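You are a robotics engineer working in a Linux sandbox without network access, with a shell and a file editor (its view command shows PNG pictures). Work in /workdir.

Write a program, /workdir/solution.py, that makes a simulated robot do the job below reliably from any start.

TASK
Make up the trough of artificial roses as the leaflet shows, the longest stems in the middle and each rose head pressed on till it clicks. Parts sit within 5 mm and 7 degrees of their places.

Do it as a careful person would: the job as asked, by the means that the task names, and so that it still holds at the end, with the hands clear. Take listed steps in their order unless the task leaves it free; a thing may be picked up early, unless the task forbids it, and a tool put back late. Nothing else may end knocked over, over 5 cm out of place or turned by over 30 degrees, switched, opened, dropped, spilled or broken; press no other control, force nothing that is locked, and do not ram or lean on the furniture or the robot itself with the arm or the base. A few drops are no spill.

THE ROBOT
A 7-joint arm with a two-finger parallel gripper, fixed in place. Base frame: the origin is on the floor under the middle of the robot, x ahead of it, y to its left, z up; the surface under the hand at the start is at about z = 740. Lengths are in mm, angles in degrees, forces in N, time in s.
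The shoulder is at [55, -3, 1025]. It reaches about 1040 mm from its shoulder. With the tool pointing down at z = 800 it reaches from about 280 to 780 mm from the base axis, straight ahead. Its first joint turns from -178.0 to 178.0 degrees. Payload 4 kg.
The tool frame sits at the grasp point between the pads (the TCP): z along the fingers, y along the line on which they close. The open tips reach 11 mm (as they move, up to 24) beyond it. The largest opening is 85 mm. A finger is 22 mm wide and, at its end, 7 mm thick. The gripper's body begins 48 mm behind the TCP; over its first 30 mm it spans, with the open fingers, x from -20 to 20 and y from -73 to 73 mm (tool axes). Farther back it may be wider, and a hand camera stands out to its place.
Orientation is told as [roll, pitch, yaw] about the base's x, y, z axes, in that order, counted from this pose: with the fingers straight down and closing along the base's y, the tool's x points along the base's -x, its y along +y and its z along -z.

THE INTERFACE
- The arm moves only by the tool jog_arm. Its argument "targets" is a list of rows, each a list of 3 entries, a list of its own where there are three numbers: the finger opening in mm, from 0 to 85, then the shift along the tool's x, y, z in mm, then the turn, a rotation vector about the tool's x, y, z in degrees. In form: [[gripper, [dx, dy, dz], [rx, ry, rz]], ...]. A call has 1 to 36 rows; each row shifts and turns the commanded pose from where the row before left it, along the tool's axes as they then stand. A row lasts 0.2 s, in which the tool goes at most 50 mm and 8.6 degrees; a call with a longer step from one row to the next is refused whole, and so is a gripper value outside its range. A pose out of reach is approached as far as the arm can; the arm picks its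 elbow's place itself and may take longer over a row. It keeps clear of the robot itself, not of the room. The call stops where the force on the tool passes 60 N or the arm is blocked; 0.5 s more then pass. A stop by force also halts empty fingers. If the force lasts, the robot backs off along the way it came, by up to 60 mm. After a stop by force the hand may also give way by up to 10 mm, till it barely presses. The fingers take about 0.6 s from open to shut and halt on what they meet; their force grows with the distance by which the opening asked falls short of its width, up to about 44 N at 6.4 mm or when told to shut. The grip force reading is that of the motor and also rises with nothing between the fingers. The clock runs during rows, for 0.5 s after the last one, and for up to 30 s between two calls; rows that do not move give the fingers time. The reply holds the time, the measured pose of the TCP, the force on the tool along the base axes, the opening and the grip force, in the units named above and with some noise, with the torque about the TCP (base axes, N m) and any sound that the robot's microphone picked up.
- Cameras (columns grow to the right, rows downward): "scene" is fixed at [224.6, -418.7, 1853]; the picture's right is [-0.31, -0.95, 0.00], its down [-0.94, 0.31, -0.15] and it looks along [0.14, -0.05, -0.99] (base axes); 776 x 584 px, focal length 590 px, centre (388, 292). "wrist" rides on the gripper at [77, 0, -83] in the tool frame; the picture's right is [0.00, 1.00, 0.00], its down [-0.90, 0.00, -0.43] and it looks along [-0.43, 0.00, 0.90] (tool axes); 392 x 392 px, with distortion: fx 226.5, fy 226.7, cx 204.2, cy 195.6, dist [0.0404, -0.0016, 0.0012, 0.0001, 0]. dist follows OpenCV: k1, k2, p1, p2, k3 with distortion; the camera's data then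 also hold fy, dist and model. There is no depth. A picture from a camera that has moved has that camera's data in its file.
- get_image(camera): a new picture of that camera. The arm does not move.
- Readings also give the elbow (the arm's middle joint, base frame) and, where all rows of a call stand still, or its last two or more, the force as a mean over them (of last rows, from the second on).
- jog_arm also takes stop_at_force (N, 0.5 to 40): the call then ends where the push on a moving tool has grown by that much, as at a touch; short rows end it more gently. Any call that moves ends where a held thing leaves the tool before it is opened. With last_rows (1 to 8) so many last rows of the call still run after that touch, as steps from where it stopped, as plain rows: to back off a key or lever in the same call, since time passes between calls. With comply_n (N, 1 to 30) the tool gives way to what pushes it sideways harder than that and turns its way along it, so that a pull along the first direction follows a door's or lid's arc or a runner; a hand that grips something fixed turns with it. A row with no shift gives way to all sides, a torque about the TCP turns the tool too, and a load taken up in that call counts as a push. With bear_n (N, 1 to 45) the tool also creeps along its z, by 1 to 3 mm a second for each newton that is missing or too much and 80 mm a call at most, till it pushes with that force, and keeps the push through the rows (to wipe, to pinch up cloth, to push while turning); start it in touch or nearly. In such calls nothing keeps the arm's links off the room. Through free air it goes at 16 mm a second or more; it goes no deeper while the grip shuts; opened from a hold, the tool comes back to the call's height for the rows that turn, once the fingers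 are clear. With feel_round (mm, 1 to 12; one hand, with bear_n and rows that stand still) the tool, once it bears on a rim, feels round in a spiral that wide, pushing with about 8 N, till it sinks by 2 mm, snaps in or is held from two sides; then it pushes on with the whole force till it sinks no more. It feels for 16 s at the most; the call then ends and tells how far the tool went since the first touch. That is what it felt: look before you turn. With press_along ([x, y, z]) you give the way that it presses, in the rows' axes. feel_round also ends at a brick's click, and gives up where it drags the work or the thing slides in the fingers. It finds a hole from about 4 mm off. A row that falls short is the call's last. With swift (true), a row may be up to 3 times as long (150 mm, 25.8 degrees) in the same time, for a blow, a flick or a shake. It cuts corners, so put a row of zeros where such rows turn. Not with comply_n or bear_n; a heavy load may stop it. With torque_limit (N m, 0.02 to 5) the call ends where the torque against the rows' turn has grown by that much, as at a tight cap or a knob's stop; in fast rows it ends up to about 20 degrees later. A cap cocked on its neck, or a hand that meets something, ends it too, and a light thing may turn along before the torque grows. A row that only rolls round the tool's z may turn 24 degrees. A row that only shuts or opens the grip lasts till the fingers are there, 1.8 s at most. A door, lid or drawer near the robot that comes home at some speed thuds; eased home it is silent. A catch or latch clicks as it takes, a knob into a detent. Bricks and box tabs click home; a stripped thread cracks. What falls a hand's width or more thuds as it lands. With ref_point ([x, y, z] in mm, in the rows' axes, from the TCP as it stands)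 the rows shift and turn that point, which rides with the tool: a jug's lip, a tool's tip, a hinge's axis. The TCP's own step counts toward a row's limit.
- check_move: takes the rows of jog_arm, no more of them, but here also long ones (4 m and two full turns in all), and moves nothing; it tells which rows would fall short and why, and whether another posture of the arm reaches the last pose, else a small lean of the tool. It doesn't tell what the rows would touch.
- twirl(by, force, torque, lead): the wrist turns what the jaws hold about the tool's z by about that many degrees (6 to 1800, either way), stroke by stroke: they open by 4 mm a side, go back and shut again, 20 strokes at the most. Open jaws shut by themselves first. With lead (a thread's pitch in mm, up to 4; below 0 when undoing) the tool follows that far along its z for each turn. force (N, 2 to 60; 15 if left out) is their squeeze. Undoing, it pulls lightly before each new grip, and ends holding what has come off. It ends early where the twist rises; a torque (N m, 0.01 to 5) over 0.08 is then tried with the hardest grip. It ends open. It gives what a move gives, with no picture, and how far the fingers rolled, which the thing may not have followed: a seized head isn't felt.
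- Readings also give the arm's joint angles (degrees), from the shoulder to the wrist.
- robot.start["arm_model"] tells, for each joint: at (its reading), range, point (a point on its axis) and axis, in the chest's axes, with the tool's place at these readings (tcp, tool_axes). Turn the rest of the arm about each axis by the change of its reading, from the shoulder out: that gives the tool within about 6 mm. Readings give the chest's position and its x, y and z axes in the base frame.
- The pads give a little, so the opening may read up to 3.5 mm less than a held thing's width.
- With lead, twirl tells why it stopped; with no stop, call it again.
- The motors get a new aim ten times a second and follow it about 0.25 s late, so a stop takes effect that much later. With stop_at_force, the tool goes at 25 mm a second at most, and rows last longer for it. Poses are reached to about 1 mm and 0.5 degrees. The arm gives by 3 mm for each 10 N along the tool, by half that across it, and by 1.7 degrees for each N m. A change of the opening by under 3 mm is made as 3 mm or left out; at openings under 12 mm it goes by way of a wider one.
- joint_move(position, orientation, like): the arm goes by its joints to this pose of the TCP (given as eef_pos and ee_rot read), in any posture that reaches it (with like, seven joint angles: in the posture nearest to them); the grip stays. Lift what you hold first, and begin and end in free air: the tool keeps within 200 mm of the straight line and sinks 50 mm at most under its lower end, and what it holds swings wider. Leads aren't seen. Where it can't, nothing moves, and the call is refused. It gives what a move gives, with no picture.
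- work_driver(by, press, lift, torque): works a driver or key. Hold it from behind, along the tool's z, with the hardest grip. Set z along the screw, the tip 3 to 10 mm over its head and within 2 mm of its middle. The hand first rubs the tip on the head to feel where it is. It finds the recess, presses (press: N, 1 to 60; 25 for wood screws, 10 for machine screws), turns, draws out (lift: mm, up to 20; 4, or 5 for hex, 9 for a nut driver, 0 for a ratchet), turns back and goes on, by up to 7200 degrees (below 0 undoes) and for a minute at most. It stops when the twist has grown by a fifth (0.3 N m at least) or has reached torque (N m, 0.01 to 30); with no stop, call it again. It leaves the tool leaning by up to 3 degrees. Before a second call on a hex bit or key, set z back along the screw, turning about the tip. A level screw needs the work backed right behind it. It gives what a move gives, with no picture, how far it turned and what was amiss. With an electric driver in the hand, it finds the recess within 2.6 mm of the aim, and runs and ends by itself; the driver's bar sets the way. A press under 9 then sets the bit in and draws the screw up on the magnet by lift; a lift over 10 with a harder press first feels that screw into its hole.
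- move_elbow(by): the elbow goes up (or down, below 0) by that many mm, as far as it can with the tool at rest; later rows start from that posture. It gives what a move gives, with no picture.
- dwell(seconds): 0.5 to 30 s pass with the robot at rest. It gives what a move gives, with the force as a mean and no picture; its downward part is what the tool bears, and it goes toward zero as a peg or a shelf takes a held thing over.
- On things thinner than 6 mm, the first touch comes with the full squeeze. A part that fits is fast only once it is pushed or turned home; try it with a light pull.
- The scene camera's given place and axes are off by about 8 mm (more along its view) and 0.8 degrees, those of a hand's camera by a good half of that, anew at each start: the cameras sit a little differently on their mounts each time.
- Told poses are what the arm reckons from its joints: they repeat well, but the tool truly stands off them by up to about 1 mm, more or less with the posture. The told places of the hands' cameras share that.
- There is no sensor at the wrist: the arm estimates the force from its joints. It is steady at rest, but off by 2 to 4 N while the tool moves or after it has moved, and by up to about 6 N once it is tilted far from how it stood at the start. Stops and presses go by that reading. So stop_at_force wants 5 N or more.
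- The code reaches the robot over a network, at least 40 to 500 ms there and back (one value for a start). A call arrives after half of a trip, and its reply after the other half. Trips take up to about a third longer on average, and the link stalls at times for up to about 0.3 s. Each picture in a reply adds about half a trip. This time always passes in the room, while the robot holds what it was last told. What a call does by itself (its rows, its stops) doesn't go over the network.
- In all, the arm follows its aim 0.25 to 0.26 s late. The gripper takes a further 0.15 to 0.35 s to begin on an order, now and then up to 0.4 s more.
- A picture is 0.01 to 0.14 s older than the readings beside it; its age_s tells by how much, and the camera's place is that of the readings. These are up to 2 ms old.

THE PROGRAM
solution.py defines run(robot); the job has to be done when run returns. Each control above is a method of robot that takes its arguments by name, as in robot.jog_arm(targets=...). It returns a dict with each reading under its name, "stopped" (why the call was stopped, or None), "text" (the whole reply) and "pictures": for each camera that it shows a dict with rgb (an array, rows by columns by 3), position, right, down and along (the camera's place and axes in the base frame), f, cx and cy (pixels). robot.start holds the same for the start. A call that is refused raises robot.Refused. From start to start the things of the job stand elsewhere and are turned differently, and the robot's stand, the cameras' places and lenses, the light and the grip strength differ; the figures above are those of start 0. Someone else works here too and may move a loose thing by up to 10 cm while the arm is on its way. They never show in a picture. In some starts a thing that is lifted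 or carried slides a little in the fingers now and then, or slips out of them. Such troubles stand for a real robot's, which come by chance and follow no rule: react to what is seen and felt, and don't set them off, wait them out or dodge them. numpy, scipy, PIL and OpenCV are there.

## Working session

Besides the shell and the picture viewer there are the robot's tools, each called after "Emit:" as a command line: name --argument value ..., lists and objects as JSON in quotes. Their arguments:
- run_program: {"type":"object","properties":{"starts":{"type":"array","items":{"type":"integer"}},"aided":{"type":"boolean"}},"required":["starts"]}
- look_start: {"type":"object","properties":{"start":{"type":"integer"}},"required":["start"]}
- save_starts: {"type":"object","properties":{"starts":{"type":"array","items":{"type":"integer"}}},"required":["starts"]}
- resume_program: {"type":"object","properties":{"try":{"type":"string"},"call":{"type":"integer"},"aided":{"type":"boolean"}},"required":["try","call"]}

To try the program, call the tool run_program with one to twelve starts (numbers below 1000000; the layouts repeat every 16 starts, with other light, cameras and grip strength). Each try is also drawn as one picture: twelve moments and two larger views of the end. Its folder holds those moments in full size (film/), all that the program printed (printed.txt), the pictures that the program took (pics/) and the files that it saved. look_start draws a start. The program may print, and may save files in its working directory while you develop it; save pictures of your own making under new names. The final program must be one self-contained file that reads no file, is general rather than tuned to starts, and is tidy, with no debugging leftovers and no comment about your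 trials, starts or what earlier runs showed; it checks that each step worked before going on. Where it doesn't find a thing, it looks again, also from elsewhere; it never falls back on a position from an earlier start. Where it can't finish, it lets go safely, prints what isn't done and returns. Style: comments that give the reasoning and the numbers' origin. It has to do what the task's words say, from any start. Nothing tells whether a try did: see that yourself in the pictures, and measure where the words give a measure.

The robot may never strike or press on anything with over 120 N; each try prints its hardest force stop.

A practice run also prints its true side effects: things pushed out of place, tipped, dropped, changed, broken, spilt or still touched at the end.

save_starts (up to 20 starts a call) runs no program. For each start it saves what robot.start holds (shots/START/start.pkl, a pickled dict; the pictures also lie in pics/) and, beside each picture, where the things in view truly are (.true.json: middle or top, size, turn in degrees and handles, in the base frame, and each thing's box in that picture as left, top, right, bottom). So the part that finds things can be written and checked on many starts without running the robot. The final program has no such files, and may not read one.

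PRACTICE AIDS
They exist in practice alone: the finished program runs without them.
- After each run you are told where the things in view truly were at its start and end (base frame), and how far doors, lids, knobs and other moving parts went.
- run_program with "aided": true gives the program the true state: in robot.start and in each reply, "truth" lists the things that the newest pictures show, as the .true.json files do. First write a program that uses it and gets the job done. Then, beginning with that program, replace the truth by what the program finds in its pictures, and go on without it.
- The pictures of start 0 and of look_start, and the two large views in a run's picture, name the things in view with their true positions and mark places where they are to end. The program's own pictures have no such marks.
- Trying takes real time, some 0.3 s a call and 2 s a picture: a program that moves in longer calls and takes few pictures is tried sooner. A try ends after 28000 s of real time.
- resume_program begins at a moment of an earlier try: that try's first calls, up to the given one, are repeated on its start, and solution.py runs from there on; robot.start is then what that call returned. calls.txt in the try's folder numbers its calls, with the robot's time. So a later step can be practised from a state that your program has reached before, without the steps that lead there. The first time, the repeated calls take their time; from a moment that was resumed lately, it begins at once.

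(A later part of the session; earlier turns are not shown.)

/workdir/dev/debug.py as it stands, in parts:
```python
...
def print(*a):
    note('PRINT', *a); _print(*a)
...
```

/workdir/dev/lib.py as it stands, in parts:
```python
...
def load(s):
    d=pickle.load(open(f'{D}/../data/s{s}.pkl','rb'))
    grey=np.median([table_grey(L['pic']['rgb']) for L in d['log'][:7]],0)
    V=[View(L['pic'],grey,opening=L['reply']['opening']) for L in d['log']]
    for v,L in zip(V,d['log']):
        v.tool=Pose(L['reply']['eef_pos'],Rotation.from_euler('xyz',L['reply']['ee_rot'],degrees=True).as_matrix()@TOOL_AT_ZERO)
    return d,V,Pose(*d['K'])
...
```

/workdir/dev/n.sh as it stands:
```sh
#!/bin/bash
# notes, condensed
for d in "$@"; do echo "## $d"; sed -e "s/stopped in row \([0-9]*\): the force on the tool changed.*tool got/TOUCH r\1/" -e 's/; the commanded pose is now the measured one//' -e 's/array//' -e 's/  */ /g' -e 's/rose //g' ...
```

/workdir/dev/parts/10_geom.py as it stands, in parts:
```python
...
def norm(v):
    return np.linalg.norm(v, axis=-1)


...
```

Emit:
run_program --starts '[32,33,34,35,36,37,38,39,40,41,42,44]' --aided true

```text
start 32: the program ran to its end; ended at 1069 s after 587 calls; force stops 0; side effects: none; picture: runs/024_start32/film.png
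truly, at the start (base frame, mm): moss block middle [416.0, -408.0, 774.0], turned -107.0 degrees; moss block middle [447.0, -653.0, 774.0], turned -135.0 degrees; short stem middle [530.0, -183.0, 815.0], turned -135.0 degrees; medium stem middle [585.0, -237.0, 831.0], turned -135.0 degrees; long stem middle [590.0, -349.0, 845.0], turned -135.0 degrees; long stem middle [532.0, -290.0, 846.0], turned -135.0 degrees; medium stem middle [642.0, -294.0, 831.0], turned -135.0 degrees; short stem middle [476.0, -236.0, 815.0], turned -135.0 degrees; yellow rose head middle [219.0, -601.0, 787.0], turned -135.0 degrees; pink rose head middle [223.0, -711.0, 787.0], turned -135.0 degrees; white rose head middle [163.0, -545.0, 787.0], turned -135.0 degrees; white rose head middle [166.0, -654.0, 787.0], turned -135.0 degrees; pink rose head middle [109.0, -598.0, 787.0], turned -135.0 degrees; yellow rose head middle [276.0, -658.0, 787.0], turned -135.0 degrees; flower kit board middle [414.0, -484.0, 758.0], turned -135.0 degrees; flower trough middle [450.0, -521.0, 772.0], turned -135.0 degrees
truly, at the end (base frame, mm): moss block middle [505.0, -467.0, 782.0], turned -135.0 degrees; moss block middle [395.0, -577.0, 782.0], turned -135.0 degrees; medium stem middle [392.0, -576.0, 850.0], turned 80.0 degrees; long stem middle [428.0, -539.0, 865.0], turned 73.0 degrees; long stem middle [470.0, -507.0, 865.0], turned -147.0 degrees; medium stem middle [506.0, -471.0, 850.0], turned -155.0 degrees; short stem middle [358.0, -617.0, 835.0], turned -178.0 degrees; yellow rose head middle [358.0, -613.0, 910.0], turned -135.0 degrees; pink rose head middle [505.0, -468.0, 940.0], turned -60.0 degrees; white rose head middle [432.0, -539.0, 970.0], turned -90.0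 degrees; white rose head middle [468.0, -504.0, 970.0], turned -90.0 degrees; pink rose head middle [395.0, -576.0, 940.0], turned -90.0 degrees; yellow rose head middle [541.0, -431.0, 910.0], turned -135.0 degrees; flower kit board middle [414.0, -485.0, 758.0], turned -135.0 degrees; flower trough middle [450.0, -521.0, 772.0], turned -135.0 degrees
Setback: the white rose head is not where it was.
The trough is made up.
pics 144 calls 587 cpu 47 wall 1478 clock 1067.2

start 33: the program ran to its end; ended at 900 s after 517 calls; force stops 0; side effects: none; picture: runs/024_start33/film.png
truly, at the start (base frame, mm): moss block middle [582.0, -377.0, 774.0], turned -135.0 degrees; moss block middle [447.0, -511.0, 774.0], turned -135.0 degrees; short stem middle [530.0, -42.0, 815.0], turned -135.0 degrees; medium stem middle [585.0, -96.0, 831.0], turned -135.0 degrees; long stem middle [590.0, -208.0, 845.0], turned -135.0 degrees; long stem middle [533.0, -151.0, 845.0], turned -135.0 degrees; medium stem middle [642.0, -153.0, 831.0], turned -135.0 degrees; short stem middle [476.0, -95.0, 815.0], turned -135.0 degrees; yellow rose head middle [219.0, -460.0, 787.0], turned -135.0 degrees; pink rose head middle [223.0, -569.0, 787.0], turned -135.0 degrees; white rose head middle [163.0, -403.0, 787.0], turned -135.0 degrees; white rose head middle [166.0, -513.0, 787.0], turned -135.0 degrees; pink rose head middle [110.0, -456.0, 787.0], turned -135.0 degrees; yellow rose head middle [276.0, -516.0, 787.0], turned -135.0 degrees; flower kit board middle [414.0, -343.0, 758.0], turned -135.0 degrees
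truly, at the end (base frame, mm): moss block middle [395.0, -435.0, 782.0], turned -135.0 degrees; moss block middle [506.0, -325.0, 782.0], turned -135.0 degrees; short stem middle [362.0, -471.0, 835.0], turned -82.0 degrees; medium stem middle [504.0, -321.0, 850.0], turned 32.0 degrees; long stem middle [474.0, -362.0, 865.0], turned -85.0 degrees; long stem middle [435.0, -398.0, 865.0], turned -90.0 degrees; medium stem middle [393.0, -438.0, 850.0], turned 159.0 degrees; pink rose head middle [506.0, -325.0, 940.0], turned -90.0 degrees; white rose head middle [431.0, -399.0, 970.0], turned -90.0 degrees; white rose head middle [470.0, -362.0, 970.0], turned -90.0 degrees; pink rose head middle [394.0, -434.0, 940.0], turned -120.0 degrees; yellow rose head middle [358.0, -471.0, 910.0], turned -135.0 degrees; flower trough middle [450.0, -380.0, 772.0], turned -135.0 degrees; flower kit board middle [414.0, -343.0, 758.0], turned -135.0 degrees
The trough is made up.
pics 128 calls 517 cpu 38 wall 1363 clock 898.3

start 34: the program ran to its end; ended at 804 s after 518 calls; force stops 0; side effects: none; picture: runs/024_start34/film.png
truly, at the start (base frame, mm): moss block middle [472.0, -214.0, 774.0], turned 24.0 degrees; moss block middle [683.0, -510.0, 765.0], turned -119.0 degrees; short stem middle [600.0, -42.0, 815.0], turned -135.0 degrees; medium stem middle [656.0, -96.0, 831.0], turned -135.0 degrees; long stem middle [660.0, -208.0, 845.0], turned -135.0 degrees; long stem middle [603.0, -149.0, 846.0], turned -135.0 degrees; medium stem middle [713.0, -153.0, 831.0], turned -135.0 degrees; short stem middle [547.0, -95.0, 815.0], turned -135.0 degrees; yellow rose head middle [290.0, -460.0, 787.0], turned -135.0 degrees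; pink rose head middle [293.0, -569.0, 787.0], turned -135.0 degrees; white rose head middle [233.0, -403.0, 787.0], turned -135.0 degrees; white rose head middle [237.0, -513.0, 787.0], turned -135.0 degrees; pink rose head middle [180.0, -456.0, 787.0], turned -135.0 degrees; yellow rose head middle [346.0, -516.0, 787.0], turned -135.0 degrees; flower trough middle [521.0, -380.0, 772.0], turned -135.0 degrees; flower kit board middle [484.0, -343.0, 758.0], turned -135.0 degrees
truly, at the end (base frame, mm): moss block middle [576.0, -325.0, 782.0], turned -135.0 degrees; moss block middle [466.0, -434.0, 782.0], turned -135.0 degrees; short stem middle [428.0, -474.0, 835.0], turned 154.0 degrees; medium stem middle [580.0, -326.0, 850.0], turned -93.0 degrees; long stem middle [505.0, -395.0, 865.0], turned -41.0 degrees; long stem middle [536.0, -360.0, 865.0], turned 63.0 degrees; medium stem middle [463.0, -437.0, 850.0], turned 149.0 degrees; short stem middle [609.0, -286.0, 835.0], turned 48.0 degrees; yellow rose head middle [612.0, -289.0, 910.0], turned -120.0 degrees; pink rose head middle [463.0, -432.0, 940.0], turned -90.0 degrees; white rose head middle [502.0, -398.0, 970.0], turned -90.0 degrees; white rose head middle [540.0, -362.0, 970.0], turned -75.0 degrees; pink rose head middle [576.0, -326.0, 940.0], turned -105.0 degrees; yellow rose head middle [429.0, -471.0, 910.0], turned -135.0 degrees; flower trough middle [521.0, -379.0, 772.0], turned -135.0 degrees; flower kit board middle [484.0, -343.0, 758.0], turned -135.0 degrees
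The trough is made up.
pics 129 calls 518 cpu 36 wall 1260 clock 803.0

start 35: the program ran to its end; ended at 978 s after 605 calls; force stops 0; side effects: none; picture: runs/024_start35/film.png
truly, at the start (base frame, mm): moss block middle [416.0, -351.0, 774.0], turned -19.0 degrees; moss block middle [483.0, -617.0, 774.0], turned -135.0 degrees; short stem middle [621.0, -82.0, 756.0], turned 88.0 degrees; medium stem middle [621.0, -202.0, 831.0], turned -135.0 degrees; long stem middle [625.0, -314.0, 845.0], turned -135.0 degrees; long stem middle [568.0, -255.0, 846.0], turned -135.0 degrees; medium stem middle [677.0, -259.0, 831.0], turned -135.0 degrees; short stem middle [491.0, -259.0, 765.0], turned -172.0 degrees; yellow rose head middle [254.0, -566.0, 787.0], turned -135.0 degrees; pink rose head middle [258.0, -675.0, 787.0], turned -135.0 degrees; white rose head middle [198.0, -509.0, 787.0], turned -135.0 degrees; white rose head middle [201.0, -619.0, 787.0], turned -135.0 degrees; pink rose head middle [145.0, -562.0, 787.0], turned -135.0 degrees; yellow rose head middle [311.0, -622.0, 787.0], turned -135.0 degrees
truly, at the end (base frame, mm): moss block middle [539.0, -429.0, 782.0], turned -135.0 degrees; moss block middle [429.0, -540.0, 782.0], turned -136.0 degrees; short stem middle [572.0, -393.0, 835.0], turned 86.0 degrees; medium stem middle [434.0, -540.0, 850.0], turned -86.0 degrees; long stem middle [467.0, -508.0, 865.0], turned -163.0 degrees; long stem middle [503.0, -469.0, 865.0], turned -166.0 degrees; medium stem middle [541.0, -423.0, 850.0], turned -17.0 degrees; short stem middle [395.0, -573.0, 835.0], turned -48.0 degrees; yellow rose head middle [576.0, -393.0, 910.0], turned -120.0 degrees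; pink rose head middle [540.0, -424.0, 940.0], turned -75.0 degrees; white rose head middle [466.0, -504.0, 970.0], turned -165.0 degrees; white rose head middle [502.0, -466.0, 970.0], turned -75.0 degrees; pink rose head middle [430.0, -540.0, 940.0], turned -105.0 degrees; yellow rose head middle [393.0, -576.0, 910.0], turned -135.0 degrees; flower kit board middle [449.0, -449.0, 758.0], turned -135.0 degrees; flower trough middle [484.0, -485.0, 772.0], turned -135.0 degrees
The trough is made up.
pics 146 calls 605 cpu 49 wall 1378 clock 976.6

start 36: the program ran to its end; ended at 1286 s after 786 calls; force stops 0; side effects: none; picture: runs/024_start36/film.png
truly, at the start (base frame, mm): moss block middle [368.0, -354.0, 774.0], turned -44.0 degrees; moss block middle [640.0, -504.0, 770.0], turned 101.0 degrees; short stem middle [565.0, -77.0, 815.0], turned -135.0 degrees; medium stem middle [621.0, -131.0, 831.0], turned -135.0 degrees; long stem middle [751.0, -266.0, 758.0], turned -116.0 degrees; long stem middle [568.0, -184.0, 846.0], turned -135.0 degrees; medium stem middle [707.0, -220.0, 767.0], turned -14.0 degrees; short stem middle [491.0, -143.0, 764.0], turned 22.0 degrees; yellow rose head middle [254.0, -495.0, 787.0], turned -135.0 degrees; pink rose head middle [258.0, -605.0, 787.0], turned -135.0 degrees; white rose head middle [198.0, -438.0, 787.0], turned -135.0 degrees; white rose head middle [201.0, -548.0, 787.0], turned -135.0 degrees; pink rose head middle [145.0, -491.0, 787.0], turned -135.0 degrees; yellow rose head middle [311.0, -552.0, 787.0], turned -135.0 degrees
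truly, at the end (base frame, mm): moss block middle [538.0, -360.0, 782.0], turned -135.0 degrees; moss block middle [430.0, -470.0, 782.0], turned 45.0 degrees; short stem middle [571.0, -320.0, 835.0], turned 46.0 degrees; medium stem middle [541.0, -358.0, 850.0], turned -63.0 degrees; long stem middle [469.0, -430.0, 865.0], turned -43.0 degrees; long stem middle [503.0, -399.0, 866.0], turned -176.0 degrees; medium stem middle [435.0, -467.0, 850.0], turned -44.0 degrees; short stem middle [397.0, -504.0, 835.0], turned -64.0 degrees; yellow rose head middle [574.0, -322.0, 910.0], turned -135.0 degrees; pink rose head middle [538.0, -360.0, 940.0], turned -90.0 degrees; white rose head middle [198.0, -438.0, 787.0], turned -133.0 degrees; white rose head middle [201.0, -548.0, 787.0], turned -135.0 degrees; pink rose head middle [194.0, -467.0, 771.0], turned 15.0 degrees; yellow rose head middle [394.0, -506.0, 910.0], turned -136.0 degrees
Setback: the head does not click.
Setback: the pink rose head is not where it was.
Setback: the pink rose head is not where it was.
Setback: the pink rose head is not where it was.
Setback: the pink rose head is not where it was.
Setback: the pink rose head is not where it was.
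Not done. Not in place: pink rose head, white rose head, white rose head.
pics 216 calls 786 cpu 91 wall 1802 clock 1279.6

start 37: the program ran to its end; ended at 1140 s after 756 calls; force stops 0; side effects: none; picture: runs/024_start37/film.png
truly, at the start (base frame, mm): moss block middle [286.0, -416.0, 774.0], turned -146.0 degrees; moss block middle [377.0, -653.0, 774.0], turned -135.0 degrees; short stem middle [546.0, -131.0, 751.0], turned -42.0 degrees; medium stem middle [445.0, -111.0, 758.0], turned 160.0 degrees; long stem middle [519.0, -349.0, 845.0], turned -135.0 degrees; long stem middle [463.0, -292.0, 846.0], turned -135.0 degrees; medium stem middle [594.0, -337.0, 767.0], turned -117.0 degrees; short stem middle [372.0, -279.0, 765.0], turned -104.0 degrees; yellow rose head middle [148.0, -601.0, 787.0], turned -135.0 degrees; pink rose head middle [152.0, -711.0, 787.0], turned -135.0 degrees; white rose head middle [92.0, -544.0, 787.0], turned -135.0 degrees; white rose head middle [95.0, -654.0, 787.0], turned -135.0 degrees; pink rose head middle [39.0, -598.0, 787.0], turned -135.0 degrees; yellow rose head middle [205.0, -658.0, 787.0], turned -135.0 degrees; flower kit board middle [343.0, -484.0, 758.0], turned -135.0 degrees; flower trough middle [380.0, -521.0, 772.0], turned -135.0 degrees
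truly, at the end (base frame, mm): moss block middle [434.0, -467.0, 782.0], turned 45.0 degrees; moss block middle [324.0, -575.0, 782.0], turned -135.0 degrees; medium stem middle [431.0, -466.0, 850.0], turned 67.0 degrees; long stem middle [397.0, -507.0, 865.0], turned 169.0 degrees; long stem middle [358.0, -535.0, 865.0], turned 46.0 degrees; medium stem middle [328.0, -573.0, 850.0], turned -63.0 degrees; short stem middle [291.0, -609.0, 835.0], turned -45.0 degrees; pink rose head middle [434.0, -467.0, 940.0], turned -60.0 degrees; white rose head middle [361.0, -538.0, 970.0], turned -90.0 degrees; white rose head middle [397.0, -504.0, 970.0], turned -106.0 degrees; pink rose head middle [325.0, -575.0, 940.0], turned -93.0 degrees; yellow rose head middle [288.0, -612.0, 910.0], turned -135.0 degrees; flower trough middle [380.0, -521.0, 772.0], turned -135.0 degrees; flower kit board middle [343.0, -484.0, 758.0], turned -135.0 degrees
truly, parts that move: pedal bin lid turns from 0 (shut) to 94 (open) degrees: -0 at the start, -0 to -0 on the way, -0 at the end
Setback: the stem does not go into its hole.
The trough is made up.
pics 192 calls 756 cpu 54 wall 1632 clock 1138.6

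start 38: the program ran to its end; ended at 1106 s after 557 calls; force stops 0; side effects: none; picture: runs/024_start38/film.png
truly, at the start (base frame, mm): moss block middle [546.0, -483.0, 774.0], turned -135.0 degrees; moss block middle [412.0, -617.0, 774.0], turned -135.0 degrees; short stem middle [494.0, -148.0, 815.0], turned -135.0 degrees; medium stem middle [550.0, -202.0, 831.0], turned -135.0 degrees; long stem middle [554.0, -314.0, 845.0], turned -135.0 degrees; long stem middle [497.0, -255.0, 846.0], turned -135.0 degrees; medium stem middle [698.0, -358.0, 760.0], turned -114.0 degrees; short stem middle [441.0, -201.0, 815.0], turned -135.0 degrees; yellow rose head middle [184.0, -566.0, 787.0], turned -135.0 degrees; pink rose head middle [187.0, -675.0, 787.0], turned -135.0 degrees; white rose head middle [127.0, -509.0, 787.0], turned -135.0 degrees; white rose head middle [131.0, -619.0, 787.0], turned -135.0 degrees; pink rose head middle [74.0, -562.0, 787.0], turned -135.0 degrees; yellow rose head middle [240.0, -622.0, 787.0], turned -135.0 degrees; flower kit board middle [378.0, -449.0, 758.0], turned -135.0 degrees; flower trough middle [415.0, -486.0, 772.0], turned -135.0 degrees
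truly, at the end (base frame, mm): moss block middle [469.0, -430.0, 782.0], turned -135.0 degrees; moss block middle [360.0, -542.0, 782.0], turned -135.0 degrees; short stem middle [328.0, -578.0, 835.0], turned -93.0 degrees; medium stem middle [473.0, -429.0, 850.0], turned -79.0 degrees; long stem middle [429.0, -466.0, 866.0], turned 55.0 degrees; long stem middle [396.0, -509.0, 865.0], turned 168.0 degrees; medium stem middle [357.0, -543.0, 850.0], turned 111.0 degrees; short stem middle [503.0, -390.0, 835.0], turned 47.0 degrees; yellow rose head middle [506.0, -393.0, 910.0], turned 43.0 degrees; pink rose head middle [360.0, -542.0, 940.0], turned -90.0 degrees; white rose head middle [396.0, -506.0, 970.0], turned -90.0 degrees; white rose head middle [433.0, -471.0, 970.0], turned -91.0 degrees; pink rose head middle [469.0, -430.0, 940.0], turned -75.0 degrees; yellow rose head middle [324.0, -578.0, 910.0], turned -135.0 degrees; flower trough middle [414.0, -486.0, 772.0], turned -135.0 degrees; flower kit board middle [378.0, -449.0, 758.0], turned -135.0 degrees
The trough is made up.
pics 132 calls 557 cpu 62 wall 1504 clock 1103.5

start 39: the program ran to its end; ended at 871 s after 531 calls; force stops 0; side effects: none; picture: runs/024_start39/film.png
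truly, at the start (base frame, mm): moss block middle [244.0, -385.0, 774.0], turned -114.0 degrees; moss block middle [377.0, -582.0, 774.0], turned -135.0 degrees; short stem middle [459.0, -113.0, 815.0], turned -135.0 degrees; medium stem middle [515.0, -167.0, 831.0], turned -135.0 degrees; long stem middle [519.0, -279.0, 845.0], turned -135.0 degrees; long stem middle [462.0, -219.0, 846.0], turned -135.0 degrees; medium stem middle [571.0, -223.0, 831.0], turned -135.0 degrees; short stem middle [406.0, -166.0, 815.0], turned -135.0 degrees; yellow rose head middle [148.0, -530.0, 787.0], turned -135.0 degrees; pink rose head middle [152.0, -640.0, 787.0], turned -135.0 degrees; white rose head middle [92.0, -474.0, 787.0], turned -135.0 degrees; white rose head middle [95.0, -583.0, 787.0], turned -135.0 degrees; pink rose head middle [39.0, -527.0, 787.0], turned -135.0 degrees; yellow rose head middle [205.0, -587.0, 787.0], turned -135.0 degrees; flower trough middle [380.0, -451.0, 772.0], turned -135.0 degrees; flower kit board middle [343.0, -414.0, 758.0], turned -135.0 degrees
truly, at the end (base frame, mm): moss block middle [436.0, -395.0, 782.0], turned -135.0 degrees; moss block middle [325.0, -504.0, 782.0], turned -135.0 degrees; short stem middle [286.0, -537.0, 835.0], turned 34.0 degrees; medium stem middle [323.0, -508.0, 850.0], turned 147.0 degrees; long stem middle [403.0, -432.0, 865.0], turned -94.0 degrees; long stem middle [360.0, -472.0, 865.0], turned 156.0 degrees; medium stem middle [440.0, -396.0, 850.0], turned -92.0 degrees; short stem middle [469.0, -356.0, 835.0], turned 46.0 degrees; pink rose head middle [436.0, -396.0, 940.0], turned -105.0 degrees; white rose head middle [400.0, -432.0, 970.0], turned -105.0 degrees; white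 rose head middle [362.0, -468.0, 970.0], turned -90.0 degrees; pink rose head middle [325.0, -505.0, 940.0], turned -121.0 degrees; yellow rose head middle [289.0, -540.0, 910.0], turned -120.0 degrees; flower trough middle [380.0, -450.0, 772.0], turned -135.0 degrees; flower kit board middle [343.0, -414.0, 758.0], turned -135.0 degrees
The trough is made up.
pics 127 calls 531 cpu 34 wall 1219 clock 869.2

start 40: the program ran to its end; ended at 1105 s after 627 calls; force stops 0; side effects: none; picture: runs/024_start40/film.png
truly, at the start (base frame, mm): moss block middle [409.0, -344.0, 774.0], turned -150.0 degrees; moss block middle [448.0, -582.0, 774.0], turned -135.0 degrees; short stem middle [530.0, -112.0, 815.0], turned -135.0 degrees; medium stem middle [585.0, -167.0, 831.0], turned -135.0 degrees; long stem middle [717.0, -339.0, 764.0], turned 69.0 degrees; long stem middle [532.0, -219.0, 846.0], turned -135.0 degrees; medium stem middle [693.0, -235.0, 767.0], turned -20.0 degrees; short stem middle [477.0, -166.0, 815.0], turned -135.0 degrees; yellow rose head middle [219.0, -530.0, 787.0], turned -135.0 degrees; pink rose head middle [223.0, -640.0, 787.0], turned -135.0 degrees; white rose head middle [163.0, -474.0, 787.0], turned -135.0 degrees; white rose head middle [166.0, -583.0, 787.0], turned -135.0 degrees; pink rose head middle [110.0, -527.0, 787.0], turned -135.0 degrees; yellow rose head middle [276.0, -587.0, 787.0], turned -135.0 degrees; flower kit board middle [414.0, -414.0, 758.0], turned -135.0 degrees; flower trough middle [450.0, -450.0, 772.0], turned -135.0 degrees
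truly, at the end (base frame, mm): moss block middle [506.0, -395.0, 782.0], turned 45.0 degrees; moss block middle [395.0, -505.0, 782.0], turned -134.0 degrees; short stem middle [357.0, -538.0, 835.0], turned 29.0 degrees; medium stem middle [505.0, -399.0, 850.0], turned 168.0 degrees; long stem middle [427.0, -467.0, 866.0], turned 80.0 degrees; long stem middle [468.0, -436.0, 865.0], turned 168.0 degrees; medium stem middle [393.0, -502.0, 850.0], turned 41.0 degrees; short stem middle [540.0, -355.0, 835.0], turned 33.0 degrees; yellow rose head middle [542.0, -358.0, 910.0], turned -150.0 degrees; pink rose head middle [395.0, -505.0, 940.0], turned -104.0 degrees; white rose head middle [432.0, -469.0, 970.0], turned -90.0 degrees; white rose head middle [469.0, -432.0, 970.0], turned -90.0 degrees; pink rose head middle [506.0, -396.0, 940.0], turned -105.0 degrees; yellow rose head middle [359.0, -542.0, 910.0], turned -131.0 degrees; flower trough middle [450.0, -450.0, 772.0], turned -135.0 degrees; flower kit board middle [414.0, -414.0, 758.0], turned -135.0 degrees
Setback: the moss block is not where it was.
The trough is made up.
pics 161 calls 627 cpu 56 wall 1612 clock 1102.8

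start 41: the program ran to its end; ended at 990 s after 612 calls; force stops 0; side effects: none; picture: runs/024_start41/film.png
truly, at the start (base frame, mm): moss block middle [262.0, -520.0, 774.0], turned -143.0 degrees; moss block middle [501.0, -605.0, 772.0], turned -8.0 degrees; short stem middle [495.0, -140.0, 756.0], turned 45.0 degrees; medium stem middle [515.0, -237.0, 831.0], turned -135.0 degrees; long stem middle [519.0, -349.0, 845.0], turned -135.0 degrees; long stem middle [462.0, -290.0, 846.0], turned -135.0 degrees; medium stem middle [571.0, -294.0, 831.0], turned -135.0 degrees; short stem middle [406.0, -236.0, 815.0], turned -135.0 degrees; yellow rose head middle [148.0, -601.0, 787.0], turned -135.0 degrees; pink rose head middle [152.0, -711.0, 787.0], turned -135.0 degrees; white rose head middle [92.0, -544.0, 787.0], turned -135.0 degrees; white rose head middle [95.0, -654.0, 787.0], turned -135.0 degrees; pink rose head middle [39.0, -598.0, 787.0], turned -135.0 degrees; yellow rose head middle [205.0, -658.0, 787.0], turned -135.0 degrees; flower kit board middle [343.0, -484.0, 758.0], turned -135.0 degrees
truly, at the end (base frame, mm): moss block middle [415.0, -473.0, 782.0], turned 49.0 degrees; moss block middle [313.0, -590.0, 782.0], turned -131.0 degrees; short stem middle [276.0, -627.0, 835.0], turned 49.0 degrees; medium stem middle [412.0, -476.0, 851.0], turned 169.0 degrees; long stem middle [344.0, -549.0, 865.0], turned 49.0 degrees; long stem middle [384.0, -513.0, 866.0], turned -71.0 degrees; medium stem middle [312.0, -595.0, 850.0], turned 169.0 degrees; short stem middle [446.0, -429.0, 835.0], turned 19.0 degrees; yellow rose head middle [445.0, -431.0, 910.0], turned -144.0 degrees; pink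 rose head middle [410.0, -470.0, 940.0], turned -46.0 degrees; white rose head middle [347.0, -551.0, 970.0], turned -90.0 degrees; white rose head middle [381.0, -517.0, 970.0], turned -135.0 degrees; pink rose head middle [313.0, -591.0, 940.0], turned -115.0 degrees; yellow rose head middle [279.0, -629.0, 910.0], turned -129.0 degrees; flower trough middle [363.0, -531.0, 772.0], turned -131.0 degrees; flower kit board middle [343.0, -484.0, 758.0], turned -135.0 degrees
Setback: the head does not click.
The trough is made up.
pics 153 calls 612 cpu 44 wall 1451 clock 988.8

start 42: the program ran to its end; ended at 1009 s after 669 calls; force stops 0; side effects: none; picture: runs/024_start42/film.png
truly, at the start (base frame, mm): moss block middle [432.0, -5.0, 774.0], turned -96.0 degrees; moss block middle [628.0, -195.0, 774.0], turned -90.0 degrees; short stem middle [354.0, 195.0, 815.0], turned -90.0 degrees; medium stem middle [432.0, 196.0, 831.0], turned -90.0 degrees; long stem middle [633.0, 169.0, 764.0], turned 111.0 degrees; long stem middle [431.0, 122.0, 846.0], turned -90.0 degrees; medium stem middle [512.0, 196.0, 831.0], turned -90.0 degrees; short stem middle [354.0, 120.0, 815.0], turned -90.0 degrees; yellow rose head middle [430.0, -320.0, 787.0], turned -90.0 degrees; pink rose head middle [510.0, -395.0, 787.0], turned -90.0 degrees; white rose head middle [350.0, -320.0, 787.0], turned -90.0 degrees; white rose head middle [430.0, -395.0, 787.0], turned -90.0 degrees; pink rose head middle [350.0, -395.0, 787.0], turned -90.0 degrees; yellow rose head middle [510.0, -320.0, 787.0], turned -90.0 degrees; flower trough middle [537.0, -100.0, 772.0], turned -90.0 degrees; flower kit board middle [485.0, -100.0, 758.0], turned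 -90.0 degrees
truly, at the end (base frame, mm): moss block middle [537.0, -178.0, 782.0], turned -90.0 degrees; moss block middle [537.0, -22.0, 782.0], turned -90.0 degrees; short stem middle [540.0, 30.0, 835.0], turned -88.0 degrees; medium stem middle [539.0, -179.0, 851.0], turned -88.0 degrees; long stem middle [533.0, -129.0, 865.0], turned 117.0 degrees; long stem middle [537.0, -77.0, 865.0], turned 172.0 degrees; medium stem middle [536.0, -25.0, 850.0], turned 158.0 degrees; short stem middle [533.0, -229.0, 835.0], turned 58.0 degrees; yellow rose head middle [534.0, -232.0, 910.0], turned -44.0 degrees; pink rose head middle [537.0, -22.0, 940.0], turned -60.0 degrees; white rose head middle [537.0, -127.0, 970.0], turned 0.0 degrees; white rose head middle [537.0, -73.0, 970.0], turned -30.0 degrees; pink rose head middle [532.0, -179.0, 940.0], turned -75.0 degrees; yellow rose head middle [536.0, 30.0, 910.0], turned -90.0 degrees; flower trough middle [537.0, -100.0, 772.0], turned -90.0 degrees; flower kit board middle [485.0, -100.0, 758.0], turned -90.0 degrees
Setback: the pink rose head is not where it was.
Setback: the medium stem is not where it was.
The trough is made up.
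pics 173 calls 669 cpu 50 wall 1433 clock 1007.3

start 44: the program ran to its end; ended at 1620 s after 835 calls; force stops 0; side effects: none; picture: runs/024_start44/film.png
truly, at the start (base frame, mm): moss block middle [566.0, -464.0, 770.0], turned -131.0 degrees; moss block middle [377.0, -582.0, 774.0], turned -135.0 degrees; short stem middle [459.0, -112.0, 815.0], turned -135.0 degrees; medium stem middle [515.0, -167.0, 831.0], turned -135.0 degrees; long stem middle [665.0, -261.0, 758.0], turned -91.0 degrees; long stem middle [549.0, -237.0, 783.0], turned 103.0 degrees; medium stem middle [637.0, -170.0, 754.0], turned -85.0 degrees; short stem middle [379.0, -217.0, 765.0], turned 73.0 degrees; yellow rose head middle [148.0, -530.0, 787.0], turned -135.0 degrees; pink rose head middle [152.0, -640.0, 787.0], turned -135.0 degrees; white rose head middle [92.0, -474.0, 787.0], turned -135.0 degrees; white rose head middle [95.0, -583.0, 787.0], turned -135.0 degrees; pink rose head middle [39.0, -527.0, 787.0], turned -135.0 degrees; yellow rose head middle [205.0, -587.0, 787.0], turned -135.0 degrees; flower trough middle [380.0, -451.0, 772.0], turned -135.0 degrees; flower kit board middle [343.0, -414.0, 758.0], turned -135.0 degrees
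truly, at the end (base frame, mm): moss block middle [325.0, -505.0, 782.0], turned -135.0 degrees; moss block middle [435.0, -395.0, 782.0], turned -135.0 degrees; medium stem middle [439.0, -395.0, 850.0], turned -88.0 degrees; long stem middle [365.0, -467.0, 865.0], turned -53.0 degrees; long stem middle [395.0, -432.0, 865.0], turned 81.0 degrees; medium stem middle [326.0, -509.0, 850.0], turned -168.0 degrees; short stem middle [292.0, -540.0, 835.0], turned -57.0 degrees; yellow rose head middle [289.0, -542.0, 910.0], turned -90.0 degrees; pink rose head middle [435.0, -396.0, 940.0], turned -105.0 degrees; white rose head middle [362.0, -469.0, 970.0], turned -90.0 degrees; white rose head middle [399.0, -432.0, 970.0], turned -105.0 degrees; pink rose head middle [325.0, -506.0, 940.0], turned -135.0 degrees; flower trough middle [379.0, -450.0, 772.0], turned -135.0 degrees; flower kit board middle [343.0, -414.0, 758.0], turned -135.0 degrees
Setback: the stem does not go into its hole.
The trough is made up.
pics 199 calls 835 cpu 88 wall 2077 clock 1617.8
```

```bash
cd /workdir && cat > dev/lean.py <<'E'
"""offsets of seated heads from the plumb line of their holes, over time (aided runs)"""
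import pickle,numpy as np,sys
for f in sys.argv[1:]:
    d=pickle.load(open(f'/workdir/runs/{f}/log.pkl','rb')); blocks={}; hist={}; tr0=None
    for c,n,tr,r in d['track']:
        for t in tr or []:
            if 'trough' in t['name']: tr0=t
        if not tr0: continue
        a=np.radians(tr0['yaw']); U=np.array([np.cos(a),np.sin(a)]); W=np.array([-U[1],U[0]])
        uv=lambda t:np.array([np.subtract(t['centre'],tr0['centre'])[:2]@U,np.subtract(t['centre'],tr0['centre'])[:2]@W])
        for t in tr or []:
            if 'moss' in t['name'] and abs(t['centre'][2]-782)<1.5: blocks[int(uv(t)[0]>0)]=uv(t)
        for t in tr or []:
            if 'head' in t['name'] and min(abs(t['centre'][2]-z) for z in (910,940,970))<0.6 and len(blocks)==2:
                H=[blocks[b]+(x,0) for b in (0,1) for x in (-51,0,51)]; k=int(np.argmin([np.linalg.norm(uv(t)-h) for h in H])); o=uv(t)-H[k]
                if np.linalg.norm(o)<12:
                    h=hist.setdefault(k,[]); held=r['grip_force'] is not None and r['grip_force']>15
                    if not h or np.linalg.norm(o-h[-1][1])>1.7 or held!=h[-1][2] and r['grip_force'] is not None: h.append((c,o,held))
    print(f[-2:],'final',[round(float(np.linalg.norm(h[-1][1])),1) for k,h in sorted(hist.items())],*[f"\n   {k}: "+' '.join(f"{c}{'H'*held}({o[0]:.0f},{o[1]:.0f})" for c,o,held in h[-5:]) for k,h in sorted(hist.items()) if np.linalg.norm(h[-1][1])>2.9])
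E
python3 dev/lean.py 024_start{32,33,34,35,36,37,38,39,40,41,42,44}; grep -h "=====.*press" runs/024_start{35,41,42}/notes.txt | awk '{printf "%s %s; ",$1,$4}'
```

```text
32 final [0.1, 1.0, 1.3, 2.2, 1.0, 0.9]
33 final [0.9, 0.0, 0.9, 0.1, 1.4, 0.9]
34 final [0.1, 1.0, 0.9, 0.1, 3.6, 1.3] 
   4: 465H(2,-2) 481(2,-2) 498H(2,-2) 512H(0,-3) 513(1,-4)
35 final [0.9, 5.1, 1.3, 0.9, 1.0, 0.1] 
   1: 551H(0,0) 568H(-2,-1) 569(-4,-3) 585H(-4,-3) 600(-4,-3)
36 final [1.9, 0.0, 4.0, 0.1] 
   4: 497H(-4,4) 505H(-7,6) 506H(-3,3)
37 final [0.9, 0.0, 1.3, 1.3, 1.0, 0.9]
38 final [1.3, 0.0, 4.9, 0.1, 0.0, 0.1] 
   2: 513H(1,2) 516(2,4) 537H(3,4) 552(3,4)
39 final [0.9, 1.0, 0.9, 0.9, 1.0, 0.1]
40 final [0.9, 1.0, 1.3, 0.9, 0.0, 0.9]
41 final [4.9, 5.8, 5.5, 0.7, 1.0, 0.7] 
   0: 509(-0,-5) 557H(-0,-5) 572(-0,-5) 592H(-0,-5) 607(-0,-5) 
   1: 509(0,-6) 557H(0,-6) 572(1,-6) 592H(1,-6) 607(1,-6) 
   2: 569H(0,1) 571H(-1,-1) 572(5,3) 592H(5,2) 607(5,3)
42 final [1.4, 0.0, 0.0, 0.0, 5.1, 4.2] 
   4: 612H(1,1) 630(1,1) 645H(1,1) 662H(-1,0) 664(1,-5) 
   5: 612H(1,1) 630(1,1) 645H(1,1) 660H(-1,-0) 664(3,-3)
44 final [0.9, 1.0, 0.9, 0.9, 1.0, 0.9]
[388|p100] 0; [422|p107] 5; [467|p117] 1; [502|p124] 4; [536|p131] 2; [573|p138] 3; [319|p87] 0; [353|p94] 5; [388|p101] 1; [425|p108] 4; [456|p115] 2; [545|p138] 2; [576|p145] 3; [352|p92] 0; [387|p99] 5; [421|p106] 1; [453|p113] 4; [494|p129] 4; [568|p151] 4; [600|p158] 2; [634|p165] 3; 
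```

```bash
cd /workdir && cat > dev/tr2.py <<'E'
import pickle,numpy as np,sys
d=pickle.load(open(f'/workdir/runs/{sys.argv[1]}/log.pkl','rb'))
a,b=int(sys.argv[2]),int(sys.argv[3]); last=[]
for c,n,tr,r in d['track']:
    if c>b: break
    ch=[]
    for t in tr or []:
        k=min((k for k in last if k['name']==t['name']),key=lambda k:np.linalg.norm(np.subtract(k['centre'],t['centre'])),default=None)
        dv=np.subtract(t['centre'],k['centre']) if k else None
        if k is None or np.linalg.norm(dv)>45: last.append(t); continue
        if np.linalg.norm(dv)>1.1 or abs(t['tilt']-k['tilt'])>1 or abs(t['yaw']-k['yaw'])>2:
            ch.append(f"{t['name'][:3]+t['name'].split()[-1][0]}{np.int32(t['centre']).tolist()}d{np.int32(dv).tolist()}t{t['tilt']}".replace(' ','')); last.remove(k); last.append(t)
    if c>=a and r['clock'] is not None: print(c,n[:3],r['eef_pos'],np.round(r['ee_rot']).astype(int).tolist(),r['opening'],np.round(r['force']).astype(int).tolist(),*ch)
E
python3 dev/tr2.py 024_start42 653 666; python3 dev/tr2.py 024_start35 560 570;  python3 dev/tr2.py 024_start41 563 573
```

```text
Traceback (most recent call last):
  File "/workdir/dev/tr2.py", line 11, in <module>
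    if np.linalg.norm(dv)>1.1 or abs(t['tilt']-k['tilt'])>1 or abs(t['yaw']-k['yaw'])>2:
                                     ~^^^^^^^^
KeyError: 'tilt'
Traceback (most recent call last):
  File "/workdir/dev/tr2.py", line 11, in <module>
    if np.linalg.norm(dv)>1.1 or abs(t['tilt']-k['tilt'])>1 or abs(t['yaw']-k['yaw'])>2:
                                     ~^^^^^^^^
KeyError: 'tilt'
Traceback (most recent call last):
  File "/workdir/dev/tr2.py", line 11, in <module>
    if np.linalg.norm(dv)>1.1 or abs(t['tilt']-k['tilt'])>1 or abs(t['yaw']-k['yaw'])>2:
                                     ~^^^^^^^^
KeyError: 'tilt'
```

```bash
cd /workdir && sed -i "s/^        k=min((k for/        t.setdefault('tilt',0); k=min((k for/" dev/tr2.py; python3 dev/tr2.py 024_start42 653 666; python3 dev/tr2.py 024_start35 560 570;  python3 dev/tr2.py 024_start41 563 573
```

```text
Traceback (most recent call last):
  File "/workdir/dev/tr2.py", line 11, in <module>
    if np.linalg.norm(dv)>1.1 or abs(t['tilt']-k['tilt'])>1 or abs(t['yaw']-k['yaw'])>2:
                                                                   ~^^^^^^^
KeyError: 'yaw'
Traceback (most recent call last):
  File "/workdir/dev/tr2.py", line 11, in <module>
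    if np.linalg.norm(dv)>1.1 or abs(t['tilt']-k['tilt'])>1 or abs(t['yaw']-k['yaw'])>2:
                                                                   ~^^^^^^^
KeyError: 'yaw'
Traceback (most recent call last):
  File "/workdir/dev/tr2.py", line 11, in <module>
    if np.linalg.norm(dv)>1.1 or abs(t['tilt']-k['tilt'])>1 or abs(t['yaw']-k['yaw'])>2:
                                                                   ~^^^^^^^
KeyError: 'yaw'
```

```bash
cd /workdir && sed -i "s/t.setdefault('tilt',0);/t.setdefault('tilt',0); t.setdefault('yaw',0);/" dev/tr2.py; python3 dev/tr2.py 024_start42 653 666; python3 dev/tr2.py 024_start35 560 570;  python3 dev/tr2.py 024_start41 563 573
```

```text
653 mov [583.0, -152.0, 1014.5] [0, -25, -90] 43.6 [1, 0, 0]
655 jog [537.9, -123.4, 1007.6] [0, -25, -90] 43.6 [0, 1, 2] whih[538,-127,993]d[0,1,-8]t0
656 mov [537.9, -123.8, 1007.3] [0, -25, -90] 43.6 [0, 1, 1]
658 jog [537.7, -122.6, 999.1] [1, -25, -90] 43.6 [0, -1, -1] whih[538,-126,985]d[0,1,-8]t0
659 jog [537.9, -122.7, 985.9] [0, -25, -90] 43.6 [0, 0, 2] whih[538,-126,971]d[0,0,-14]t0 whih[537,-73,970]d[1,1,0]t0
660 jog [537.9, -124.4, 985.4] [1, -25, -90] 43.6 [-1, 0, 14] whih[538,-128,971]d[0,-2,0]t0
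661 jog [539.0, -124.2, 985.0] [1, -25, -90] 43.6 [1, 0, 15] lons[535,-129,865]d[1,-1,0]t1 whih[539,-128,970]d[1,0,-1]t0
662 jog [538.5, -123.5, 984.1] [0, -25, -90] 43.6 [-2, 2, 19] whih[539,-127,969]d[0,1,-1]t0
663 jog [537.4, -124.0, 984.4] [0, -25, -90] 43.6 [0, 1, 2] whih[537,-127,970]d[-2,0,1]t0
664 jog [537.1, -124.5, 983.7] [0, -25, -90] 54.0 [0, 1, 1] meds[539,-179,851]d[-3,-1,1]t2 lons[533,-129,865]d[-2,0,0]t0 shos[533,-229,835]d[-1,-2,0]t2 yelh[534,-232,910]d[-4,-3,0]t2 pinh[532,-179,940]d[-6,-1,0]t2
665 jog [537.2, -124.5, 983.8] [0, -25, -90] 54.0 [0, 1, 1]
666 jog [537.1, -104.6, 1024.7] [0, -25, -90] 54.0 [0, 0, 1]
561 jog [502.7, -465.6, 1001.1] [0, -25, -120] 42.5 [0, 2, 0] whih[502,-467,988]d[0,0,-8]t1
562 jog [502.4, -465.8, 984.6] [0, -25, -120] 42.5 [0, 1, 6] whih[502,-467,971]d[0,0,-17]t0
563 jog [504.0, -464.7, 984.2] [0, -25, -120] 42.5 [-1, 1, 9] lons[504,-471,865]d[1,-1,0]t0 whih[503,-466,971]d[1,1,0]t0
564 jog [504.3, -465.1, 984.0] [0, -25, -120] 42.5 [-1, 1, 13]
565 jog [504.0, -464.8, 983.8] [1, -26, -120] 42.5 [0, 2, 15]
566 jog [504.3, -465.0, 983.6] [1, -26, -121] 42.5 [0, 1, 17] whih[504,-467,970]d[1,-1,-1]t1
567 jog [504.1, -465.4, 982.9] [0, -26, -120] 42.5 [-1, 2, 20] whih[503,-467,969]d[-1,0,-1]t0
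568 jog [504.0, -464.2, 983.8] [0, -25, -120] 42.5 [-1, 0, 2] shos[572,-394,835]d[1,-1,0]t0 meds[541,-426,850]d[1,1,0]t1 pinh[540,-428,940]d[1,3,0]t1 whih[503,-466,970]d[0,1,1]t0
569 jog [503.8, -463.0, 982.6] [0, -25, -120] 54.1 [-1, 1, 0] lons[504,-469,865]d[0,2,0]t0 meds[541,-423,850]d[0,3,0]t2 pinh[540,-424,940]d[0,4,0]t2
570 jog [503.8, -463.0, 982.7] [0, -25, -120] 54.1 [-1, 1, 0] lons[503,-470,865]d[-1,-1,0]t0 yelh[576,-393,910]d[1,1,0]t0 whih[502,-467,970]d[-1,-1,0]t0
563 jog [377.6, -505.8, 1007.9] [2, -24, -151] 42.4 [-2, 1, -1] whih[376,-507,994]d[-24,-6,24]t2
565 jog [377.5, -506.2, 999.5] [2, -24, -151] 42.4 [-1, 0, 1] whih[376,-508,986]d[0,-1,-8]t2
566 jog [377.5, -507.1, 984.3] [2, -24, -151] 42.4 [-1, 1, 8] meds[412,-476,850]d[0,-1,-1]t2 lons[383,-510,865]d[1,-1,-1]t2 whih[376,-509,971]d[0,-1,-15]t2 yelh[279,-630,910]d[0,-2,0]t0
567 jog [383.1, -510.3, 984.3] [1, -25, -150] 42.4 [-1, 1, 10] lons[385,-511,865]d[2,-1,0]t0 whih[381,-512,971]d[5,-3,0]t1
568 jog [382.8, -510.1, 984.2] [1, -25, -150] 42.4 [-1, 1, 13]
569 jog [383.5, -510.6, 983.7] [1, -25, -150] 42.4 [0, 2, 16] whih[382,-512,970]d[1,0,-1]t1
570 jog [383.2, -510.8, 983.1] [1, -25, -150] 42.4 [0, 2, 18]
571 jog [383.5, -508.9, 983.7] [0, -25, -150] 42.4 [0, 0, 1] whih[382,-510,970]d[0,2,0]t1
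572 jog [383.6, -508.8, 983.7] [0, -25, -150] 53.6 [0, 0, 1] lons[385,-513,865]d[0,-2,0]t1 whih[381,-517,970]d[-1,-7,0]t1
573 jog [383.6, -508.8, 983.7] [0, -25, -150] 53.6 [1, 0, 1]
```

```bash
cd /workdir && dev/n.sh 024_start41 | grep -B9 "does not click" | cut -c1-150; python3 dev/tr2.py 024_start41 476 493 | cut -c1-260;  dev/n.sh 024_start36 | grep -B7 "does not click" | cut -c1-150; python3 dev/tr2.py 024_start36 495 514 | cut -c1-220
```

```text
[478|p120] measure 79 [119, 120] trough err[-0.8 -0. -0.5] t0.0/0 q0.84 moved 0.5
[478|p120] measure 80 [119, 120] long stem err[-3.1 2.2 -0. ] t1.0/0 q0.59 moved 2.6
[482|p121] jog_arm TOUCH r5 [-0. 0. 2.] [399.9, -497.1, 993.7] 42.4 []
[482|p121] lower left 13.9 force [-0.2 0.2 2.1]
[485|p122] gauge 81 white head err[-0.9 -0.2 -2.1] t0.5/1 q0.92 tip moved [0.1 0.1 0.1] [-0. 0. 0.]
[487|p123] gauge 82 white head err[ 0.1 -0.2 -1.3] t0.0/1 q0.85 tip moved [-0.3 0. -0.5] [-0. -0. 0.]
[487|p123] measure 83 [122, 123] trough err[-0.4 0.4 -0.6] t0.0/0 q0.71 moved 0.6
[487|p123] measure 84 [122, 123] long stem err[-5.4 -6.1 -0.2] t3.3/0 q0.69 moved 2.4
[491|p124] lower left 3.9 force [-1.4 1. 7.2]
[501|p124] PRINT Setback: the head does not click.
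477 jog [361.7, -568.9, 1015.7] [0, -25, -150] 42.4 [-2, 0, -1]
479 jog [401.2, -496.4, 1008.3] [1, -25, -151] 42.4 [-1, -1, 1]
481 jog [400.2, -496.9, 999.9] [1, -26, -150] 42.4 [-1, 0, 0] whih[398,-498,986]d[-1,0,-9]t1
482 jog [399.9, -497.1, 993.7] [1, -26, -151] 42.4 [0, 0, 2] whih[398,-499,980]d[0,-1,-6]t1
483 jog [399.9, -497.1, 1014.2] [1, -26, -150] 42.4 [-1, -2, -2] whih[398,-499,1000]d[0,0,20]t1
484 jog [331.0, -458.8, 1016.9] [0, -25, -150] 42.4 [1, 0, 0] whih[329,-460,1003]d[-4,1,2]t1
486 jog [372.3, -545.8, 1016.4] [0, -25, -150] 42.4 [0, 1, 1] whih[371,-547,1003]d[11,23,1]t1
488 jog [398.0, -513.9, 1007.2] [-2, -23, -149] 42.4 [-1, 0, 1] whih[396,-514,994]d[-2,-15,-6]t4
490 jog [397.9, -514.0, 999.2] [-2, -23, -149] 42.4 [-1, 1, 2] whih[396,-515,985]d[0,-1,-9]t4
491 jog [398.2, -513.0, 983.1] [-2, -23, -149] 42.4 [-1, 1, 7] pinh[433,-468,940]d[0,-2,0]t0 whih[397,-514,970]d[1,1,-15]t4
492 jog [401.0, -500.4, 983.2] [1, -25, -151] 42.4 [-2, -3, 10] meds[431,-470,850]d[-1,1,0]t0 lons[402,-497,865]d[2,5,0]t4 shos[467,-426,835]d[-1,2,0]t1 yelh[468,-428,910]d[-2,2,0]t1 pinh[432,-466,940]d[-1,2,0]t0 whih[399,-502,970]d[2,12,0]t0
493 jog [400.9, -500.6, 983.1] [1, -25, -151] 42.4 [-2, -2, 13] yelh[467,-427,910]d[-1,1,0]t2
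[496|p122] jog_arm TOUCH r5 [1. 0. 2.] [438.2, -469.3, 962.9] 42.4 []
[496|p122] lower left 14.7 force [1.2 0.2 2. ]
[499|p123] gauge 79 pink head err[ 0.1 0.2 -1.4] t0.3/0 q1.00 tip moved [0.1 0.1 0.2] [-0. 0. 0.]
[501|p124] gauge 80 pink head err[ 0.2 0.2 -1.1] t0.2/0 q0.92 tip moved [-0.2 -0.2 -0.3] [ 0.1 -0. -0. ]
[501|p124] measure 81 [123, 124] trough err[-0.5 0.1 -0.9] t0.0/0 q0.89 moved 0.5
[501|p124] measure 82 [123, 124] medium stem err[ 0. -2.6 -0.5] t1.9/0 q0.62 moved 2.1
[505|p125] lower left 4.8 force [-1.6 0.6 5.7]
[513|p125] PRINT Setback: the head does not click.
495 jog [437.6, -468.5, 968.4] [-1, -26, -150] 42.4 [0, 2, 1] pinh[435,-470,955]d[1,0,-9]t1
496 jog [438.2, -469.3, 962.9] [-1, -26, -150] 42.4 [1, 0, 2] pinh[435,-470,950]d[0,0,-5]t1
497 jog [437.7, -468.5, 982.9] [-1, -26, -150] 42.4 [1, 0, -2] pinh[435,-470,970]d[0,0,20]t1
498 jog [365.4, -427.8, 984.3] [0, -25, -150] 42.4 [-1, 0, -1] pinh[363,-429,971]d[-2,0,0]t0
500 jog [435.6, -523.9, 984.6] [0, -25, -150] 42.4 [-1, 0, 0] pinh[433,-525,972]d[-1,1,1]t0
502 jog [440.6, -465.6, 975.8] [0, -27, -150] 42.4 [0, 0, 0] pinh[438,-467,963]d[3,3,-7]t2
504 jog [440.8, -467.3, 967.3] [0, -27, -150] 42.4 [1, 0, 1] pinh[438,-469,954]d[0,-2,-9]t2
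505 jog [440.5, -468.0, 952.7] [0, -27, -150] 42.4 [-2, 1, 6] pinh[438,-469,940]d[0,0,-14]t2
506 jog [435.1, -468.6, 952.6] [1, -25, -150] 42.4 [-1, 1, 9] meds[430,-468,850]d[-3,0,0]t2 pinh[433,-470,940]d[-5,-1,0]t1 yelh[393,-506,910]d[-1,1,0]t0
507 jog [435.0, -468.7, 952.4] [1, -25, -150] 42.4 [-1, 1, 13]
508 jog [435.2, -469.1, 952.4] [1, -25, -151] 42.4 [-1, 1, 16]
509 jog [435.8, -469.7, 952.4] [1, -25, -151] 42.4 [-1, 1, 20] pinh[433,-471,939]d[0,-1,-1]t1
510 jog [435.6, -470.1, 952.4] [2, -25, -151] 42.4 [0, 1, 22]
511 jog [437.6, -469.0, 948.8] [1, -25, -151] 42.4 [1, 0, 21] meds[429,-470,850]d[-1,-2,0]t4 shos[396,-505,835]d[-1,1,0]t0 pinh[434,-471,938]d[1,0,-1]t12
512 jog [440.2, -466.5, 943.0] [1, -25, -150] 42.0 [4, 2, 17] mosb[428,-470,782]d[-1,1,0]t0 lons[467,-431,865]d[-1,-1,0]t0 meds[427,-470,850]d[-2,0,0]t5 pinh[435,-469,935]d[1,2,-3]t26 yelh[390,-506,910]d[-3,0,0]t1
513 jog [437.0, -466.1, 945.0] [0, -25, -150] 42.0 [2, 1, 3] mosb[428,-470,784]d[0,0,2]t2 lons[463,-430,869]d[-4,1,4]t3 meds[425,-470,853]d[-2,0,3]t6 shos[393,-505,836]d[-3,0,1]t3 pinh[432,-469,937]d[-3,0,2]t27 yelh[385,
514 jog [436.7, -466.3, 945.3] [1, -25, -150] 42.0 [2, 1, 3] lons[463,-431,870]d[0,-1,1]t4 shos[392,-505,837]d[-1,0,1]t3
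```

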